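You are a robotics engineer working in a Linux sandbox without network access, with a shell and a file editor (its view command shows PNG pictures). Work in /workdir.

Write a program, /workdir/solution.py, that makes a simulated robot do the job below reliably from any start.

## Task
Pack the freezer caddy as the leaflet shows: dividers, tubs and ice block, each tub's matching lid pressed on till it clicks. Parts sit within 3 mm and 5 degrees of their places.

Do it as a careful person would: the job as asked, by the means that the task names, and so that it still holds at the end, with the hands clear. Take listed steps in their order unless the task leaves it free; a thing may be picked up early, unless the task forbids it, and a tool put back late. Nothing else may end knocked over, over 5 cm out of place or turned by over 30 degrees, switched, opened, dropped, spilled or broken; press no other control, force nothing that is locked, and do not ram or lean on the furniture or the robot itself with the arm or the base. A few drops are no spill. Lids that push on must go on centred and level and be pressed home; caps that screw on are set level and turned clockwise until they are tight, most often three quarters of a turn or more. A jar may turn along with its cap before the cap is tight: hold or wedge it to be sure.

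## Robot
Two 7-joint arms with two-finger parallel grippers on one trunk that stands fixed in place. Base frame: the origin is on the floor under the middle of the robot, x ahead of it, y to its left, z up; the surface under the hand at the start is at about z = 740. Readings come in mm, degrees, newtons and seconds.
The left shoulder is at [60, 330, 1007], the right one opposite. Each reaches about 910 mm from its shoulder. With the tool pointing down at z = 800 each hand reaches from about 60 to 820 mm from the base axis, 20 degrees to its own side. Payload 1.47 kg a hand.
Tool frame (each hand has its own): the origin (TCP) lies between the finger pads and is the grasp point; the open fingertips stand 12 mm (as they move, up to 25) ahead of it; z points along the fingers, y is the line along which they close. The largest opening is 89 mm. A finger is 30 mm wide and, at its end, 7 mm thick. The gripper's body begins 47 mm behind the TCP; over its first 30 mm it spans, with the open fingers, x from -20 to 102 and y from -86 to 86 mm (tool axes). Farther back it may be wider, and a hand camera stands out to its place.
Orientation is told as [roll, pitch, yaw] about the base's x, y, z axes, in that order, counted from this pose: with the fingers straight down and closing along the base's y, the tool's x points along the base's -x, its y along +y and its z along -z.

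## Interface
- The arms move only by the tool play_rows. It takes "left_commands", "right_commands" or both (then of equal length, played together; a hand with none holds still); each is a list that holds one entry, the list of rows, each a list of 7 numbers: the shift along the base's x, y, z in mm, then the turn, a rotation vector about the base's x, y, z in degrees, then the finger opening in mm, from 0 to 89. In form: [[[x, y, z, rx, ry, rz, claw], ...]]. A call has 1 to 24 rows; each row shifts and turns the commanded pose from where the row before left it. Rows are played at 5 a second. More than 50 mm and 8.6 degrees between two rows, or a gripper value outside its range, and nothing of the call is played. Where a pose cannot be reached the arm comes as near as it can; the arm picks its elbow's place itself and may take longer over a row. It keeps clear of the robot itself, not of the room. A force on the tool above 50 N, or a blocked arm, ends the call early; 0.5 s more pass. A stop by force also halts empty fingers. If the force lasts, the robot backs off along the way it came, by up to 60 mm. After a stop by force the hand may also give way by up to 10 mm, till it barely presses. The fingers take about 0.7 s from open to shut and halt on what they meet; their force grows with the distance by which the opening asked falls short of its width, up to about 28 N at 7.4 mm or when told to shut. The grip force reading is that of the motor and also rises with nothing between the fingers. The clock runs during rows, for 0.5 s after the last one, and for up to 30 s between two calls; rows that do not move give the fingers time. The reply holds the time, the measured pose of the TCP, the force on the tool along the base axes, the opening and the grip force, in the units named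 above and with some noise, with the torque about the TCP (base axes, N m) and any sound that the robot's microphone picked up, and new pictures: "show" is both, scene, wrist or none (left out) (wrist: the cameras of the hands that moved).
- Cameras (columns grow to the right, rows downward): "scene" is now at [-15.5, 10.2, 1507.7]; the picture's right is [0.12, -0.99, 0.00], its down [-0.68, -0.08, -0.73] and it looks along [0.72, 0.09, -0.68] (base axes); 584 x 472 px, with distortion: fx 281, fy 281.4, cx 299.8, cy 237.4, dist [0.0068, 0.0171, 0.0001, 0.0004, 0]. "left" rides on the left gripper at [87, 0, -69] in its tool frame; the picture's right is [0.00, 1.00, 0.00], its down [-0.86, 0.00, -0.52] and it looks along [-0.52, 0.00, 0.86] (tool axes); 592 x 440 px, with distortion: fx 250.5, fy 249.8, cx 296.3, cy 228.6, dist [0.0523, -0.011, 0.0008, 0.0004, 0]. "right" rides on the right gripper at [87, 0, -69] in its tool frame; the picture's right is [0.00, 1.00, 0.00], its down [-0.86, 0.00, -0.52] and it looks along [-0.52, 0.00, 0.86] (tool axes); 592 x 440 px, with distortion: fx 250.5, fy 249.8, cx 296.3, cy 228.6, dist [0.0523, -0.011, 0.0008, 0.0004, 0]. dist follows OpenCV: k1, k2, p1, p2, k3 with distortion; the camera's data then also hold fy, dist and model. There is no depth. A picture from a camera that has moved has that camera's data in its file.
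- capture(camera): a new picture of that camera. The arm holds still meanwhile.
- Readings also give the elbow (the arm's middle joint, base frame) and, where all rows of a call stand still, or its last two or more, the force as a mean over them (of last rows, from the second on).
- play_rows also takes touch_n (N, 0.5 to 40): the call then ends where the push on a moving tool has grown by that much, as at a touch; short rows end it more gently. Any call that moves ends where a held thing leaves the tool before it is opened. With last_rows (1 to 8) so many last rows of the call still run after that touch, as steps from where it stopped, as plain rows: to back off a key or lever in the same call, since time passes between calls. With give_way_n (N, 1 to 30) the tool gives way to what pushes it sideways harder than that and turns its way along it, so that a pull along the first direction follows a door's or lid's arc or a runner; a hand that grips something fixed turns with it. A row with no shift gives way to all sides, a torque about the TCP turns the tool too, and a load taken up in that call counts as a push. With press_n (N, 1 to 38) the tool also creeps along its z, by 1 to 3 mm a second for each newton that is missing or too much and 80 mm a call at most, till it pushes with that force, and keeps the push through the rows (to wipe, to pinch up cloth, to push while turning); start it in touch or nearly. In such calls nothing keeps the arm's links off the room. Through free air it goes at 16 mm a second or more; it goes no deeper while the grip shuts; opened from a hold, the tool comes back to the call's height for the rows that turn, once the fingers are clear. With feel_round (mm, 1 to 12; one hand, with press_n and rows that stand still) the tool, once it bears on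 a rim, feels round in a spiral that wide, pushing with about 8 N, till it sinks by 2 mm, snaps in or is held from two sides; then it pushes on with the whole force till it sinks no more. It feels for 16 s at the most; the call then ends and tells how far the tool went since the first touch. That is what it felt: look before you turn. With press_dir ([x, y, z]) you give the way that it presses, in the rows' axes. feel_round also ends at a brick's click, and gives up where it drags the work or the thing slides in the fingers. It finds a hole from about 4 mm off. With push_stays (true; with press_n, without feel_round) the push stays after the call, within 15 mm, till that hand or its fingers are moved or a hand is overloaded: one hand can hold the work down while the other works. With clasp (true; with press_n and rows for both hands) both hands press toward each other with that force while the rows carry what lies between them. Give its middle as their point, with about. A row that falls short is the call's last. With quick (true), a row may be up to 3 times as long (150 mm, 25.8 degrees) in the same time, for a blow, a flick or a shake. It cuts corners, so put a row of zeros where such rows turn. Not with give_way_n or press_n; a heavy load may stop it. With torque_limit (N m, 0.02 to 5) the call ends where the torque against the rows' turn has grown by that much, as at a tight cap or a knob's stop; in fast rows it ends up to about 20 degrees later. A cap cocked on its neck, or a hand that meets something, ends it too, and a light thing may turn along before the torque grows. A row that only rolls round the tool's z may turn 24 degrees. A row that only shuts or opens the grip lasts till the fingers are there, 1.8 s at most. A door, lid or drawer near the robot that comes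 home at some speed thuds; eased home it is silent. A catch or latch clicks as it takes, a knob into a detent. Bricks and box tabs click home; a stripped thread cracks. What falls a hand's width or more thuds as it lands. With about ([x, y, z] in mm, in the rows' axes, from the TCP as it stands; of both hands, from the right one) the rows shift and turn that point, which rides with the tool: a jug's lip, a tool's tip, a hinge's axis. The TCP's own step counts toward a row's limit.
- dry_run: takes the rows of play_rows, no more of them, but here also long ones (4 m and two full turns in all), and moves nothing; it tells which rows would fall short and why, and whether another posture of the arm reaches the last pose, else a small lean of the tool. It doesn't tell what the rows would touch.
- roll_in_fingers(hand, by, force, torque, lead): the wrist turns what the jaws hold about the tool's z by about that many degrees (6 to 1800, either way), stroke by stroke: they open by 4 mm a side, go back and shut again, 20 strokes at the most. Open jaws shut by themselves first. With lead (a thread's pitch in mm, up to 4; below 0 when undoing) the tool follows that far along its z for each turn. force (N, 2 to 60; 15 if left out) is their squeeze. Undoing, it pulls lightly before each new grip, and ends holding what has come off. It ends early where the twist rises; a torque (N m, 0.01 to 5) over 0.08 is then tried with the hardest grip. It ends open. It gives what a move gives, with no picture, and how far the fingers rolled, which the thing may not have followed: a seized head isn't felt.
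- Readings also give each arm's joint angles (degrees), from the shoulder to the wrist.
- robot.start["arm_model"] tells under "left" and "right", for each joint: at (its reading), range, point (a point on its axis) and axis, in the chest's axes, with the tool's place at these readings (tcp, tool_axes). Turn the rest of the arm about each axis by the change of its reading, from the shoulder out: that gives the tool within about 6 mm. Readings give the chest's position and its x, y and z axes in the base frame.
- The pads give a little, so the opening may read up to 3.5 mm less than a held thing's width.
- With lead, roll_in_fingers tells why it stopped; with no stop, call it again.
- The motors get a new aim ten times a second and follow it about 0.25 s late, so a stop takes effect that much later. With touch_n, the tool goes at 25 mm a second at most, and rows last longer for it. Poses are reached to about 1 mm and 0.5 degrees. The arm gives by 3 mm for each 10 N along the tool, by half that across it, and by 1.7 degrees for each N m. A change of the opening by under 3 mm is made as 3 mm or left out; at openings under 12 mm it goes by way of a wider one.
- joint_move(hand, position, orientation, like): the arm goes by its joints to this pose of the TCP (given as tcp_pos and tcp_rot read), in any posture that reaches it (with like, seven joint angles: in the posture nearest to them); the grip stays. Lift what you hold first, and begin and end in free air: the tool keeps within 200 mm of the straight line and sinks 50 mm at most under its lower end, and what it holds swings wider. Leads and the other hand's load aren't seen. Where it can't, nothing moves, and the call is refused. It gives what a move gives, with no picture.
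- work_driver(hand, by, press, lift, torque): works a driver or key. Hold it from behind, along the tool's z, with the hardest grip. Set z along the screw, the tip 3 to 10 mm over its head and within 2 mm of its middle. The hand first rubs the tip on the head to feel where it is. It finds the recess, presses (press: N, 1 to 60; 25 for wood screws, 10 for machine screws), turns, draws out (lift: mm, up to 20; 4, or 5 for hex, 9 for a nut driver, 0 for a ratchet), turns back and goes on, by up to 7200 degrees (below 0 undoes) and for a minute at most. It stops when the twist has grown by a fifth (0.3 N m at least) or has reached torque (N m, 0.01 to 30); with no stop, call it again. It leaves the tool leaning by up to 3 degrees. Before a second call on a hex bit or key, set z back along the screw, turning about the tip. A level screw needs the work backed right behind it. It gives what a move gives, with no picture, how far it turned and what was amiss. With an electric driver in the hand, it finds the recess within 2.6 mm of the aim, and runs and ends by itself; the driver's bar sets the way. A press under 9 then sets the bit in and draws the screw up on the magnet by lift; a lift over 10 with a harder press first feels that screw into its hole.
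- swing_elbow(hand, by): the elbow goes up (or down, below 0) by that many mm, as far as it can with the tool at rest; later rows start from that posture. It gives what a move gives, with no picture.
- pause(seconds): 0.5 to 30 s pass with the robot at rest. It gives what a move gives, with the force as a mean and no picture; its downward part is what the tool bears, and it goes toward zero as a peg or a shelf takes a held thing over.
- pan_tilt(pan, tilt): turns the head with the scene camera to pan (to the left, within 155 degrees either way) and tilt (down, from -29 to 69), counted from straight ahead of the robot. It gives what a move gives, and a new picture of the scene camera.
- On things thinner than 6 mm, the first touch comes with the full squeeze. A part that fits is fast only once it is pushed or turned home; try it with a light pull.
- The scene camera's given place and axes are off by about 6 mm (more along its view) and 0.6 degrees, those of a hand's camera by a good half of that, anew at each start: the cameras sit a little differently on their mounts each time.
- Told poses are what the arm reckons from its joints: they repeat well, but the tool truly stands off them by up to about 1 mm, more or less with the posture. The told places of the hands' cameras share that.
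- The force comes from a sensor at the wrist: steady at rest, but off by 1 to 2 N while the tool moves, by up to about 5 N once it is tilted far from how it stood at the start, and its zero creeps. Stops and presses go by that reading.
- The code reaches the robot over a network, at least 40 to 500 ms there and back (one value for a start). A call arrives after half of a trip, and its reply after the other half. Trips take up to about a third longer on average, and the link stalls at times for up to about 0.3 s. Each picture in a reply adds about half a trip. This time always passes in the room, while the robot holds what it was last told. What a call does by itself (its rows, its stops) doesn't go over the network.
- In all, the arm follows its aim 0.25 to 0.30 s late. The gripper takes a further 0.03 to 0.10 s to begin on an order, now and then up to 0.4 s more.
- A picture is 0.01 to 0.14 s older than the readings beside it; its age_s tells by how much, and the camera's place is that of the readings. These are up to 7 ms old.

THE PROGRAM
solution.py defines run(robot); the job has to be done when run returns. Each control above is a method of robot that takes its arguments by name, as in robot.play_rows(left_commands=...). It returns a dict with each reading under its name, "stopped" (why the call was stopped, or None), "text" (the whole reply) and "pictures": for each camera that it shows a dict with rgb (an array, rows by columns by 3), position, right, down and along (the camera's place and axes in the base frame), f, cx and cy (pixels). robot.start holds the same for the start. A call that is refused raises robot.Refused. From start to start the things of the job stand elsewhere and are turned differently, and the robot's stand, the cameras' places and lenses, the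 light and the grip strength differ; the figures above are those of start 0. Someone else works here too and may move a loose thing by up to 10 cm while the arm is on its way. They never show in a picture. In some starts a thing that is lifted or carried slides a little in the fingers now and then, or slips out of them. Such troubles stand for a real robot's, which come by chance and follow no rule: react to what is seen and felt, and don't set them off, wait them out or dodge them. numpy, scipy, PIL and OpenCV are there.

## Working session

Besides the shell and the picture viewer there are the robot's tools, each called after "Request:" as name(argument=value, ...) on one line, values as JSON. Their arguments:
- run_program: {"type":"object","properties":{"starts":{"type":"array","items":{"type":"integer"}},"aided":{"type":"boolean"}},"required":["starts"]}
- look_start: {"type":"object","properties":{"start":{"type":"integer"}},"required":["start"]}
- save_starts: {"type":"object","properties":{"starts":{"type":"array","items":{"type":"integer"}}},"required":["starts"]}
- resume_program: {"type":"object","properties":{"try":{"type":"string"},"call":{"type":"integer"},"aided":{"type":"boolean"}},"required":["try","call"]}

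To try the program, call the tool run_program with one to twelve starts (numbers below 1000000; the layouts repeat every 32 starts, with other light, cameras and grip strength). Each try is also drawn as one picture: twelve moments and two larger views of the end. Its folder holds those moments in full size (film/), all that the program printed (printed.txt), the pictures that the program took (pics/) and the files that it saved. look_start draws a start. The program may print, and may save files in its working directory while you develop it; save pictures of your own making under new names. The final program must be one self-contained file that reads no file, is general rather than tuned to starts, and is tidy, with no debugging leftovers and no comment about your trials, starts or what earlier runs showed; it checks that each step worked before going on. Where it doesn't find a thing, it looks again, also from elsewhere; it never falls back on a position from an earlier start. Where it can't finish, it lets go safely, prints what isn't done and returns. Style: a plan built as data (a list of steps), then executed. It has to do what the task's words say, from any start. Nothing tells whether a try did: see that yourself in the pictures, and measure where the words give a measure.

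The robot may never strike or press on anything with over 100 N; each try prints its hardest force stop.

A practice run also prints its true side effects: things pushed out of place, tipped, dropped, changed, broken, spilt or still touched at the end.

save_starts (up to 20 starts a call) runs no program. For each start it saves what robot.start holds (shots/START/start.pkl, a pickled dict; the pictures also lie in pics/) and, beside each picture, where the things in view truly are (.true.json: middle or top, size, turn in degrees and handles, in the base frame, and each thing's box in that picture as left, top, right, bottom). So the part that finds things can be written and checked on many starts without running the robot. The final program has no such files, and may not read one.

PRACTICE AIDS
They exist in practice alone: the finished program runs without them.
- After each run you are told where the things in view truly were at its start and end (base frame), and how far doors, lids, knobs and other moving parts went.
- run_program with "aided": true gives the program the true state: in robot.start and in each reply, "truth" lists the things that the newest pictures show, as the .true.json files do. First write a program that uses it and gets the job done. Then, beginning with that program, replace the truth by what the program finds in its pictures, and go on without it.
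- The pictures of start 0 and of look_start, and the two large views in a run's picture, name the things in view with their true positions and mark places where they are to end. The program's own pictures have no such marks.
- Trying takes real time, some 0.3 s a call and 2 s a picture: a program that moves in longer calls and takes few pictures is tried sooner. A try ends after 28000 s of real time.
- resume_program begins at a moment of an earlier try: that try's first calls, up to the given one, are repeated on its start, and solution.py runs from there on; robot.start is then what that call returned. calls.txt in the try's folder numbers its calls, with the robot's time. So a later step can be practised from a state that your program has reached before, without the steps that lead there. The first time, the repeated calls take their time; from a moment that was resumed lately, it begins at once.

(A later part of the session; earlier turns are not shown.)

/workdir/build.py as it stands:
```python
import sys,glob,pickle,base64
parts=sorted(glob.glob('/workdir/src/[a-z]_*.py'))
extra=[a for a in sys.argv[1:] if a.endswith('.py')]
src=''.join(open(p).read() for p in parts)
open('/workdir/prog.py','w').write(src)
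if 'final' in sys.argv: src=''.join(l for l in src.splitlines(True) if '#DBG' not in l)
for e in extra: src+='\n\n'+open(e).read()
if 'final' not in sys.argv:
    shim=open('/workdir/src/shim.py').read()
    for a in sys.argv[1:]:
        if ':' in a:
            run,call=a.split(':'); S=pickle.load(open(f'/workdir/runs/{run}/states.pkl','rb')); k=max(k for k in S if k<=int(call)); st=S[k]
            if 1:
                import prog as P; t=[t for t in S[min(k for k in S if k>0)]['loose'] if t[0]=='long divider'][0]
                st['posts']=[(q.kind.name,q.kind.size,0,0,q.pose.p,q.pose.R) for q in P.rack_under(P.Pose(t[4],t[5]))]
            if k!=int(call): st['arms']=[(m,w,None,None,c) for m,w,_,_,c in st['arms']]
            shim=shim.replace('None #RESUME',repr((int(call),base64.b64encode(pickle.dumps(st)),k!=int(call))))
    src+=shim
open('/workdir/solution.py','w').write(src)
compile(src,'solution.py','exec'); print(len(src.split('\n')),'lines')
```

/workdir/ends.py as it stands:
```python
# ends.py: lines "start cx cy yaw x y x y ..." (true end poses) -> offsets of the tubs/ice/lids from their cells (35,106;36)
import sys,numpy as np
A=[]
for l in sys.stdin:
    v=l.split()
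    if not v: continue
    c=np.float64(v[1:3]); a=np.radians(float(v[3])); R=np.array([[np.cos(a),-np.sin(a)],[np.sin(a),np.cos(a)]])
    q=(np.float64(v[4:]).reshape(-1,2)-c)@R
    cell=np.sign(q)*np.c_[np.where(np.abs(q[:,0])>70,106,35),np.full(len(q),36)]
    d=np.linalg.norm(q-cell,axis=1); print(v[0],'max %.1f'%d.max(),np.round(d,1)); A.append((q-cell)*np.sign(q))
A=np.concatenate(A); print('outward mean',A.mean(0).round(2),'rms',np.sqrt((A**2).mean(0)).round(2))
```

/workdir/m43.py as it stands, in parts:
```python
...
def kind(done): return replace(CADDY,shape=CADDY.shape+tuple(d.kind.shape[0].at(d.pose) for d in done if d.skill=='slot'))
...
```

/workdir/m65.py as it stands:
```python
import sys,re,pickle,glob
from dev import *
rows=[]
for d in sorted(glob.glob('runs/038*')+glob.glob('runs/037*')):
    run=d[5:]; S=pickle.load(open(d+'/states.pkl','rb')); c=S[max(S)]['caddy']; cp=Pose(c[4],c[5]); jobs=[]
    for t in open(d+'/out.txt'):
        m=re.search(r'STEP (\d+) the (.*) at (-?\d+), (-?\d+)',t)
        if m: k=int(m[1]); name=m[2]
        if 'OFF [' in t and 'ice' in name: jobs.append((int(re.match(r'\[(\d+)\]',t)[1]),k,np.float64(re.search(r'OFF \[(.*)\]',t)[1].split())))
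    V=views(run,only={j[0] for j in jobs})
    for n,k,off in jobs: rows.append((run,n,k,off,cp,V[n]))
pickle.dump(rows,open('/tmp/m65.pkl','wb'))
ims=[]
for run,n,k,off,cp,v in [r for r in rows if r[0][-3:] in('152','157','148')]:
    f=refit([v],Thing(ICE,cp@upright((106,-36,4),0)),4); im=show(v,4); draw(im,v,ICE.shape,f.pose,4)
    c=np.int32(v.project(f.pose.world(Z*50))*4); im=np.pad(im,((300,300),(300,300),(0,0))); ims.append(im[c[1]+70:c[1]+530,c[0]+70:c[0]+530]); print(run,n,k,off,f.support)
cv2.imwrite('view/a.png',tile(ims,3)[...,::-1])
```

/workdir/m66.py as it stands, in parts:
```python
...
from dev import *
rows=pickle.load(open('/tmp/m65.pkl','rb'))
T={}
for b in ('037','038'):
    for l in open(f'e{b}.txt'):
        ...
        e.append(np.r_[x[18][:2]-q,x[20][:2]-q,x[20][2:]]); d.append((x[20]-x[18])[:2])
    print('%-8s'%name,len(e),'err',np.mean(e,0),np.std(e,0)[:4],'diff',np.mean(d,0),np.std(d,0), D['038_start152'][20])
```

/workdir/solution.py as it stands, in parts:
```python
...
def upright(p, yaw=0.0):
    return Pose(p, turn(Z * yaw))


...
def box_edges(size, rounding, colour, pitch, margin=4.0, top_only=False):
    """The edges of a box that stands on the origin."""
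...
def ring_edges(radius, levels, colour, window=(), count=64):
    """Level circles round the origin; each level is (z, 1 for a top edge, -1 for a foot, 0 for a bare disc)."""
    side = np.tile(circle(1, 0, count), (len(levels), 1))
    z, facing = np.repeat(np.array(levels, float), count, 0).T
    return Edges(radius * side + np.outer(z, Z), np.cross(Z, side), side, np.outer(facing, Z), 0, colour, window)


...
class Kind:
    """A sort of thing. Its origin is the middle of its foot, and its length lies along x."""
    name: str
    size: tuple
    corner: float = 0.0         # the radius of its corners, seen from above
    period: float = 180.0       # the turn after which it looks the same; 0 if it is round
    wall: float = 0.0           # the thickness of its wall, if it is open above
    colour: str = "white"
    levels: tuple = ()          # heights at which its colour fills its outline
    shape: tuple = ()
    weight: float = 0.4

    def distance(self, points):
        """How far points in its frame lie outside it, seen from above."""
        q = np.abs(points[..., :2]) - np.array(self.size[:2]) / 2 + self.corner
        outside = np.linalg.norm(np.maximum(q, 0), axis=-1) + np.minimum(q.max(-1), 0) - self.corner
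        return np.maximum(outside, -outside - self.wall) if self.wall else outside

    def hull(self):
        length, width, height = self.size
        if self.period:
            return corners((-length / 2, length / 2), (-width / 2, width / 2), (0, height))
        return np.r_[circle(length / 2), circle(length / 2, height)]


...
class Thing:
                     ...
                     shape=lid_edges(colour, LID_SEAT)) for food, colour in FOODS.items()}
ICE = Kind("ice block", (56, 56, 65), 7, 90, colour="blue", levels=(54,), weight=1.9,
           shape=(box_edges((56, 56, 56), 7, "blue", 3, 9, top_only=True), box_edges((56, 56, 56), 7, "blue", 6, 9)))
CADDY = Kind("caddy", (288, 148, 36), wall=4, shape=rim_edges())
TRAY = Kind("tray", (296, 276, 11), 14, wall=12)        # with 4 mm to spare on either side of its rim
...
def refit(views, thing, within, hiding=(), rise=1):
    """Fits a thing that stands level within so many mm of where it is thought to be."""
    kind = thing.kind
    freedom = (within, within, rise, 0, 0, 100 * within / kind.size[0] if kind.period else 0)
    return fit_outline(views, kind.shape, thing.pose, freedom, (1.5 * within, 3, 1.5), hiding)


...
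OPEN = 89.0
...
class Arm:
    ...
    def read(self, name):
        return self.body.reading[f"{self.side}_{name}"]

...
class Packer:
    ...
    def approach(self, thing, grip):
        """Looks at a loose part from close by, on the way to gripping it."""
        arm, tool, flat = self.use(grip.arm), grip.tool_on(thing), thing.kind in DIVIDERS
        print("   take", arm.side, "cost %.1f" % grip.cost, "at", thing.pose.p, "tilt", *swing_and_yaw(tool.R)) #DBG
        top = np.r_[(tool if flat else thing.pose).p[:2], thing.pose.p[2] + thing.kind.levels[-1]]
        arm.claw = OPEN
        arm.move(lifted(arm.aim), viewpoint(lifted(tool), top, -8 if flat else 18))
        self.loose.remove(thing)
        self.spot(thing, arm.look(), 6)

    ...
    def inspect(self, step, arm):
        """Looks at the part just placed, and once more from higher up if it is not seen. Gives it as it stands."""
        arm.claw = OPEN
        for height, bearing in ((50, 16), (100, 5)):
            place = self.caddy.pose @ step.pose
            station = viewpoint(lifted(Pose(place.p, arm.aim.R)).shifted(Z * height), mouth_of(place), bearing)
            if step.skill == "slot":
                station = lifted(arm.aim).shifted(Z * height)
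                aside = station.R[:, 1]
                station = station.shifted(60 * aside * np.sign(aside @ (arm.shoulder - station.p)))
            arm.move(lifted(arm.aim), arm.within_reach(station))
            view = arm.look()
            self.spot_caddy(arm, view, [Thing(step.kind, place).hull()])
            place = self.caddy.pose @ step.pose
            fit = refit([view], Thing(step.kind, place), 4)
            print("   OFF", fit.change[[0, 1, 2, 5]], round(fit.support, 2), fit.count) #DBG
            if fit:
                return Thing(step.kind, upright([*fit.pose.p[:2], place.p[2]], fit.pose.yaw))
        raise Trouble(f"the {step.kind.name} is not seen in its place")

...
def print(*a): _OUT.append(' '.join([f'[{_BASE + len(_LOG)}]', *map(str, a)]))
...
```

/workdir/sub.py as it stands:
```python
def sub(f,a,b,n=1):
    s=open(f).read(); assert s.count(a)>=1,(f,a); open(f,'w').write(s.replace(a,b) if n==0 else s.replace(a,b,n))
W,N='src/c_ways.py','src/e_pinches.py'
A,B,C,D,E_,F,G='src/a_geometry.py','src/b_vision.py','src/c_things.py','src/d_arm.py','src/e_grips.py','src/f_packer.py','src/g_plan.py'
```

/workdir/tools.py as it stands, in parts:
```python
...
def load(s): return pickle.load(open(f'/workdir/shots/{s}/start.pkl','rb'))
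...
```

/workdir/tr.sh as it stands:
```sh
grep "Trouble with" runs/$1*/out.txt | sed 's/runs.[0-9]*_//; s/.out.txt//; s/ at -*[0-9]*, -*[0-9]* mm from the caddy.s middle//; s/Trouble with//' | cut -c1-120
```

```bash
cd /workdir && cat > e040.txt <<'E'
170 492 153 -89 526 260 528 190 529 119 457 116 454 257 456 187 531 48 460 46
171 526 111 176 564 144 494 150 425 155 559 73 418 84 489 77 633 139 630 67
172 514 7 156 497 55 562 26 432 83 625 -3 404 17 468 -12 532 -40 598 -69
173 562 170 -98 614 269 593 129 604 199 521 141 542 279 533 209 582 59 513 69
174 480 111 169 455 152 522 139 384 166 508 69 439 81 371 96 591 126 579 55
175 566 -16 -101 622 81 596 -56 608 11 525 -44 551 94 537 23 582 -129 512 -115
176 553 2 -87 587 37 591 -31 584 109 518 -35 515 34 512 106 594 -103 523 -106
177 523 104 -87 558 141 561 71 553 211 490 66 482 207 485 137 567 0 496 -5
178 574 -9 -101 616 19 604 -51 630 89 532 -37 546 33 559 101 591 -120 519 -106
179 525 12 172 425 61 565 43 497 52 556 -29 486 -19 415 -11 634 32 627 -38
E
python3 ends.py < e040.txt | cut -c1-14 | tr '\n' ';'; echo; sh tr.sh 040 | grep -v "dropped\|row 1 (" | cut -c1-120; grep -H "SHIFTED\|second look" runs/040_start17[02]/out.txt | cut -c14-200; grep -c RESCUE runs/040*/out.txt | cut -c15- | tr '\n' ' '
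```

```text
170 max 2.2 [0;171 max 2.3 [0;172 max 1.8 [0;173 max 1.9 [1;174 max 2.7 [2;175 max 2.4 [0;176 max 1.8 [1;177 max 3.6 [0;178 max 1.9 [0;179 max 2.1 [1;outward mean [;
start170:[276]  the tomato tub: the tomato tub is not where it was
start171:[103]  the short divider: the left arm was stopped in row 5 (left hand): the held thing left the tool; the comm
start171:[652]  the ice block: the left arm was stopped in row 4 (left hand): the held thing left the tool; the commande
start172:[153]  the short divider: the right arm was stopped in row 5 (right hand): the held thing left the tool; the co
start176:[228]  the broth tub: the fingers met something beside the broth tub
start176:[515]  the broth tub: the right arm was stopped in row 12 (right hand): the held thing left the tool; the comma
start177:[148]  the short divider: the left arm was stopped in row 5 (left hand): the held thing left the tool; the comm
start177:[261]  the broth tub: the left arm was stopped in row 7 (left hand): the held thing left the tool; the commande
start177:[297]  the broth tub: the left arm was stopped in row 5 (left hand): the held thing left the tool; the commande
start177:[335]  the broth tub: the left arm was stopped in row 4 (left hand): the held thing left the tool; the commande
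start177:[498]  the yellow lid: the yellow lid is not where it was
start177:[596]  the broth tub: the left arm was stopped in row 5 (left hand): the held thing left the tool; the commande
start177:[630]  the broth tub: the left arm was stopped in row 8 (left hand): the held thing left the tool; the commande
start178:[198]  the tomato tub: the left arm was stopped in row 5 (left hand): the held thing left the tool; the command
start178:[266]  the broth tub: the broth tub is not where it was
start178:[565]  the green lid: the right arm was stopped in row 4 (right hand): the held thing left the tool; the comman
start178:[768]  the ice block: the left arm was stopped in row 5 (left hand): the held thing left the tool; the commande
start178:[807]  the ice block: the right arm was stopped in row 5 (right hand): the held thing left the tool; the comman
start179:[226]  the broth tub: the broth tub is not where it was
t170/out.txt:[230]    SHIFTED caddy [-32.   0.   0.] [-32.   -0.8   0. ] [ 0.2 -0.1  0.5]
t172/out.txt:[93]    second look [(array([ 0.29,  1.05, -1.25]), 0.69), (array([ 0.35,  1.16, -1.25]), 0.75), (array([ 0.36,  1.16, -1.24]), 0.75)]
170/out.txt:2 171/out.txt:1 172/out.txt:6 173/out.txt:1 174/out.txt:2 175/out.txt:0 176/out.txt:3 177/out.txt:3 178/out.txt:2 179/out.txt:1 
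```

```bash
cd /workdir && python3 ends.py < e040.txt | grep -E "^17[47]"; grep -A45 "STEP 18" runs/040_start177/out.txt | grep -E "STEP|OFF|caddy \[|lowered|in hand" | cut -c1-130 | head -16; grep -E "survey|Trouble|DROPPED" runs/040_start172/out.txt | cut -c1-110 | head -22; python3 m55.py 040 | tail -9
```

```text
174 max 2.7 [2.7 1.  1.3 0.5 1.4 1.9 0.1 1.9]
177 max 3.6 [0.9 0.2 0.8 1.6 1.1 0.2 2.5 3.6]
[865] STEP 18 the ice block at 106, -36 mm from the caddy's middle
[945]    in hand [ 0.48  0.08  0.37  0.    0.   -0.42] 1.0 56 slid [ 1.1   0.01  0.48  0.    0.95 -0.42] 1.0 [0.29 0.9 ]
[945]    caddy [ 0.49  1.86 -0.76 -0.03] 0.88 163 [0.11 0.09 0.07]
[947]    in hand [ 0.17  0.05  0.24  0.    0.   -0.01] 1.0 56 slid [ 0.93 -0.05  0.32  0.    1.08  0.07] 1.0 [0.3  0.91]
[948]    lowered [ 0.19 -0.05 -0.  ] [-0.06 -0.13  0.04] [ 0.5 -0.2 -0.5]
[67] survey [512.95   6.86 740.  ] -23.906639000800908 19 2 []
[153] Trouble with the short divider at 70, 0 mm from the caddy's middle: the right arm was stopped in row 5 (
[184] survey [514.5    7.93 740.  ] -24.108683564839072 16 2 []
[268] DROPPED left at 0.83 [459.7 106.7 881.7]
[268] Trouble with the tomato tub at -35, 36 mm from the caddy's middle: the left arm was stopped in row 1 (le
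[296] survey [514.25   6.94 740.  ] -23.98434504214197 14 2 []
[355] DROPPED left at 0.68 [523.1  76.7 881.9]
[355] Trouble with the tomato tub at 35, 36 mm from the caddy's middle: the left arm was stopped in row 1 (lef
[383] survey [514.21   6.96 740.  ] -24.06592289701043 13 2 []
[439] DROPPED left at 0.69 [588.1  48.7 882.2]
[439] Trouble with the broth tub at 106, 36 mm from the caddy's middle: the left arm was stopped in row 1 (lef
[467] survey [514.46   7.1  740.  ] -24.037957807903553 12 2 []
[619] DROPPED right at 0.78 [547.9 -17.3 846.5]
[619] Trouble with the yellow lid at 106, 36 mm from the caddy's middle: the right arm was stopped in row 1 (r
[658] survey [514.78   7.46 740.  ] -24.07347680235585 8 2 []
[799] DROPPED right after the lift [ 659.4 -423.6  843.2]
[799] Trouble with the green lid at -106, -36 mm from the caddy's middle: dropped
[826] survey [514.82   7.83 740.  ] -24.132539742841587 4 2 []
[898] DROPPED right at 0.75 [477.  -59.9 842.8]
[898] Trouble with the yellow lid at 35, -36 mm from the caddy's middle: the right arm was stopped in row 1 (r
[925] survey [515.01   7.91 740.  ] -24.151106434607907 2 2 []
measured-true mean [-0.16 -0.28] sd [0.47 0.69]
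[-106  -36] err [-0.31  0.05] [0.35 0.75] true [0.87 0.27] dz -0.54
[-106   36] err [-0.06 -0.05] [0.39 0.75] true [0.48 0.16] dz -0.42
[-35 -36] err [-0.39 -0.08] [0.38 0.24] true [0.56 0.06] dz -0.51
[-35  36] err [ 0.05 -0.22] [0.37 0.63] true [0.54 0.36] dz -0.07
[ 35 -36] err [-0.31 -0.2 ] [0.55 0.49] true [0.6  0.18] dz -0.36
[35 36] err [-0.14 -0.35] [0.36 0.47] true [0.28 0.4 ] dz -0.01
[106 -36] err [-0.15 -1.02] [0.66 0.73] true [1.05 1.05] dz -0.95
[106  36] err [ 0.03 -0.35] [0.4  0.71] true [0.11 0.38] dz -0.11
```

```bash
cd /workdir && sed -i "s/glob.glob('runs\/038\*')+/glob.glob('runs\/040*')+glob.glob('runs\/038*')+/; s/('152','157','148')/('177','174','178')/" m65.py && python3 m65.py && sed -i "s/('037','038')/('037','038','040')/; s/D\['038_start152'\]\[20\]/D['038_start152'][20][:2],D['040_start177'][20][:2]/" m66.py && python3 m66.py
```

```text
040_start174 732 18 [ 0.2   0.05 -0.9  -0.22] 0.8024691358024691
040_start174 737 20 [ 0.73 -0.77 -0.99 -0.48] 0.8636363636363636
040_start177 952 18 [-4.11 -1.03 -1.09 -1.04] 0.8148148148148148
040_start177 962 18 [ 0.96  1.32 -0.64 -0.3 ] 0.8631578947368421
040_start177 966 20 [ 0.93  1.35 -0.54 -0.42] 0.8421052631578947
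040_start178 852 18 [ 0.05  0.02 -1.32 -0.38] 0.8641975308641975
040_start178 858 20 [ 0.85 -0.11 -1.24 -0.95] 0.9090909090909091
now      34 err [-0.12 -0.37  0.23 -0.34 -0.96  0.85] [0.79 0.88 0.66 0.82] diff [0.35 0.04] [0.64 0.53] [-1.58  0.35] [0.93 1.35]
cap24    34 err [-0.08 -0.23  0.15 -0.17 -0.71  0.84] [0.75 0.88 0.62 0.81] diff [0.23 0.06] [0.6  0.47] [-1.72  0.32] [0.87 1.56]
cap48    34 err [-0.04 -0.1   0.04 -0.01 -0.48  0.85] [0.73 0.89 0.59 0.83] diff [0.07 0.09] [0.56 0.42] [-1.84  0.28] [0.82 1.77]
top+cap  34 err [ 0.   -0.04 -0.    0.03 -0.23  0.97] [0.72 0.89 0.56 0.83] diff [-0.01  0.07] [0.53 0.38] [-2.01  0.17] [0.8  1.76]
caponly  34 err [ 0.1   0.19 -0.25  0.29  0.02  0.96] [0.82 0.94 0.55 0.84] diff [-0.35  0.1 ] [0.63 0.46] [-2.46 -0.22] [0.32 2.16]
top      34 err [-0.07 -0.27  0.13 -0.17 -0.45  1.  ] [0.74 0.88 0.58 0.81] diff [0.2 0.1] [0.58 0.4 ] [-1.83  0.25] [0.9  1.47]
```

View /workdir/view/a.png

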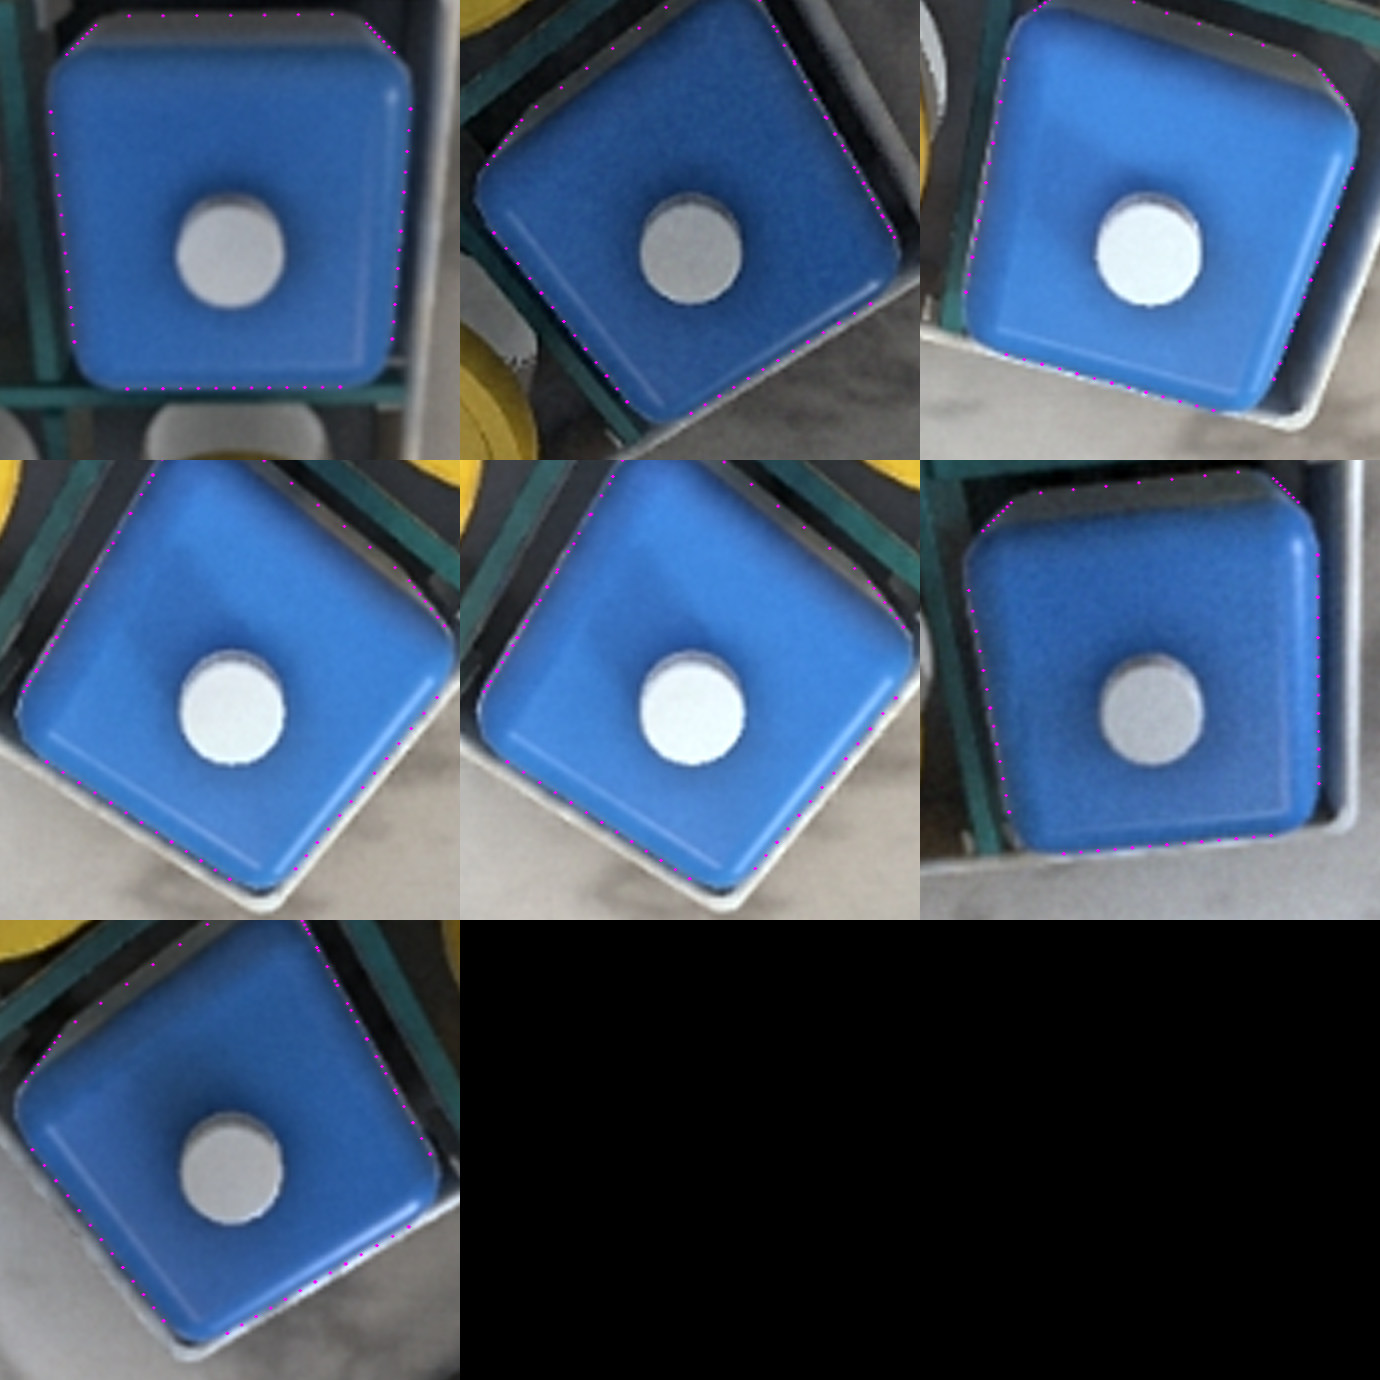

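```bash
cd /workdir && python3 - <<'E'
from sub import *
sub(C,'''    shape: tuple = ()
''','''    shape: tuple = ()
    shape_in_cell: tuple = ()   # what is left of its shape where a cell shades its sides, if that differs
''')
sub(C,'''ICE = Kind("ice block", (56, 56, 65), 7, 90, colour="blue", levels=(54,), weight=1.9,
           shape=(box_edges((56, 56, 56), 7, "blue", 3, 9, top_only=True), box_edges((56, 56, 56), 7, "blue", 6, 9)))
''','''ICE_TOP = box_edges((56, 56, 56), 7, "blue", 3, 9, top_only=True)
ICE = Kind("ice block", (56, 56, 65), 7, 90, colour="blue", levels=(54,), weight=1.9,
           shape=(ICE_TOP, box_edges((56, 56, 56), 7, "blue", 6, 9)),
           shape_in_cell=(ICE_TOP, ring_edges(8, [(65, 0)], "white", count=24)))
''')
sub(F,'''        arm.claw = OPEN
        for height, bearing in ((50, 16), (100, 5)):
''','''        arm.claw, as_seen = OPEN, replace(step.kind, shape=step.kind.shape_in_cell or step.kind.shape)
        for height, bearing in ((50, 16), (100, 5)):
''')
sub(F,"fit = refit([view], Thing(step.kind, place), 4)","fit = refit([view], Thing(as_seen, place), 4)")
E
python3 build.py final && python3 - <<'E'
from dev import *
rows=pickle.load(open('/tmp/m65.pkl','rb'))
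K=replace(ICE,shape=ICE.shape_in_cell)
fs=[refit([v],Thing(K,cp@upright((106,-36,4),0)),4) for run,n,k,off,cp,v in rows]
print(len(fs),'min support',min(f.support for f in fs),'min count',min(f.count for f in fs),'yaw diff',np.std([f.change[5]-refit([r[5]],Thing(ICE,r[4]@upright((106,-36,4),0)),4).change[5] for f,r in zip(fs,rows)]))
E
awk 'length>120' solution.py | wc -l; python3 unused.py | head -5; cp solution.py final_v2.py; grep -n "Kind(" solution.py | cut -c1-110
```

```text
1888 lines
76 min support 0.7301587301587301 min count 46 yaw diff 0.18336495889309562
0
def run 1876
def slot 1780
def stand 1788
def cap 1794
def check 1808
498:    return Kind(name, (length, 4, 36), colour="teal", levels=(13, 23, 33),
524:TUBS = {food: Kind(f"{food} tub", (54, 54, 56), 27, 0, colour=colour, levels=(44.5,), weight=1.1,
526:LIDS = {food: Kind(f"{colour} lid", (60, 60, 12), 30, 0, colour=colour, levels=(12,),
529:CLOSED = {food: Kind(f"closed {food} tub", (60, 60, 60), 30, 0, colour=colour, levels=(60,),
532:ICE = Kind("ice block", (56, 56, 65), 7, 90, colour="blue", levels=(54,), weight=1.9,
535:CADDY = Kind("caddy", (288, 148, 36), wall=4, shape=rim_edges())
536:TRAY = Kind("tray", (296, 276, 11), 14, wall=12)        # with 4 mm to spare on either side of its rim
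603:    dark, outline = np.clip(np.ma.median(layers, 0).filled(0), 0, 120), Kind("outline", (284, 264), 10)
1339:    posts = [Thing(Kind("post", (10, 14, 14)), last_row @ Pose(foot))
1341:    return posts + [Thing(Kind("plate", (298, 99, 4)), last_row @ Pose((0, -36, -4)))]
1347:    return Thing(Kind("leaflet", (430, 330, 10), colour="any"), foot @ Pose((0, -165, -10)))
```

```bash
cd /workdir && cmp solution.py final_v2.py && wc -l solution.py && python3 -c "import ast;ast.parse(open('solution.py').read());print('ok')"
```

```text
1887 solution.py
ok
```

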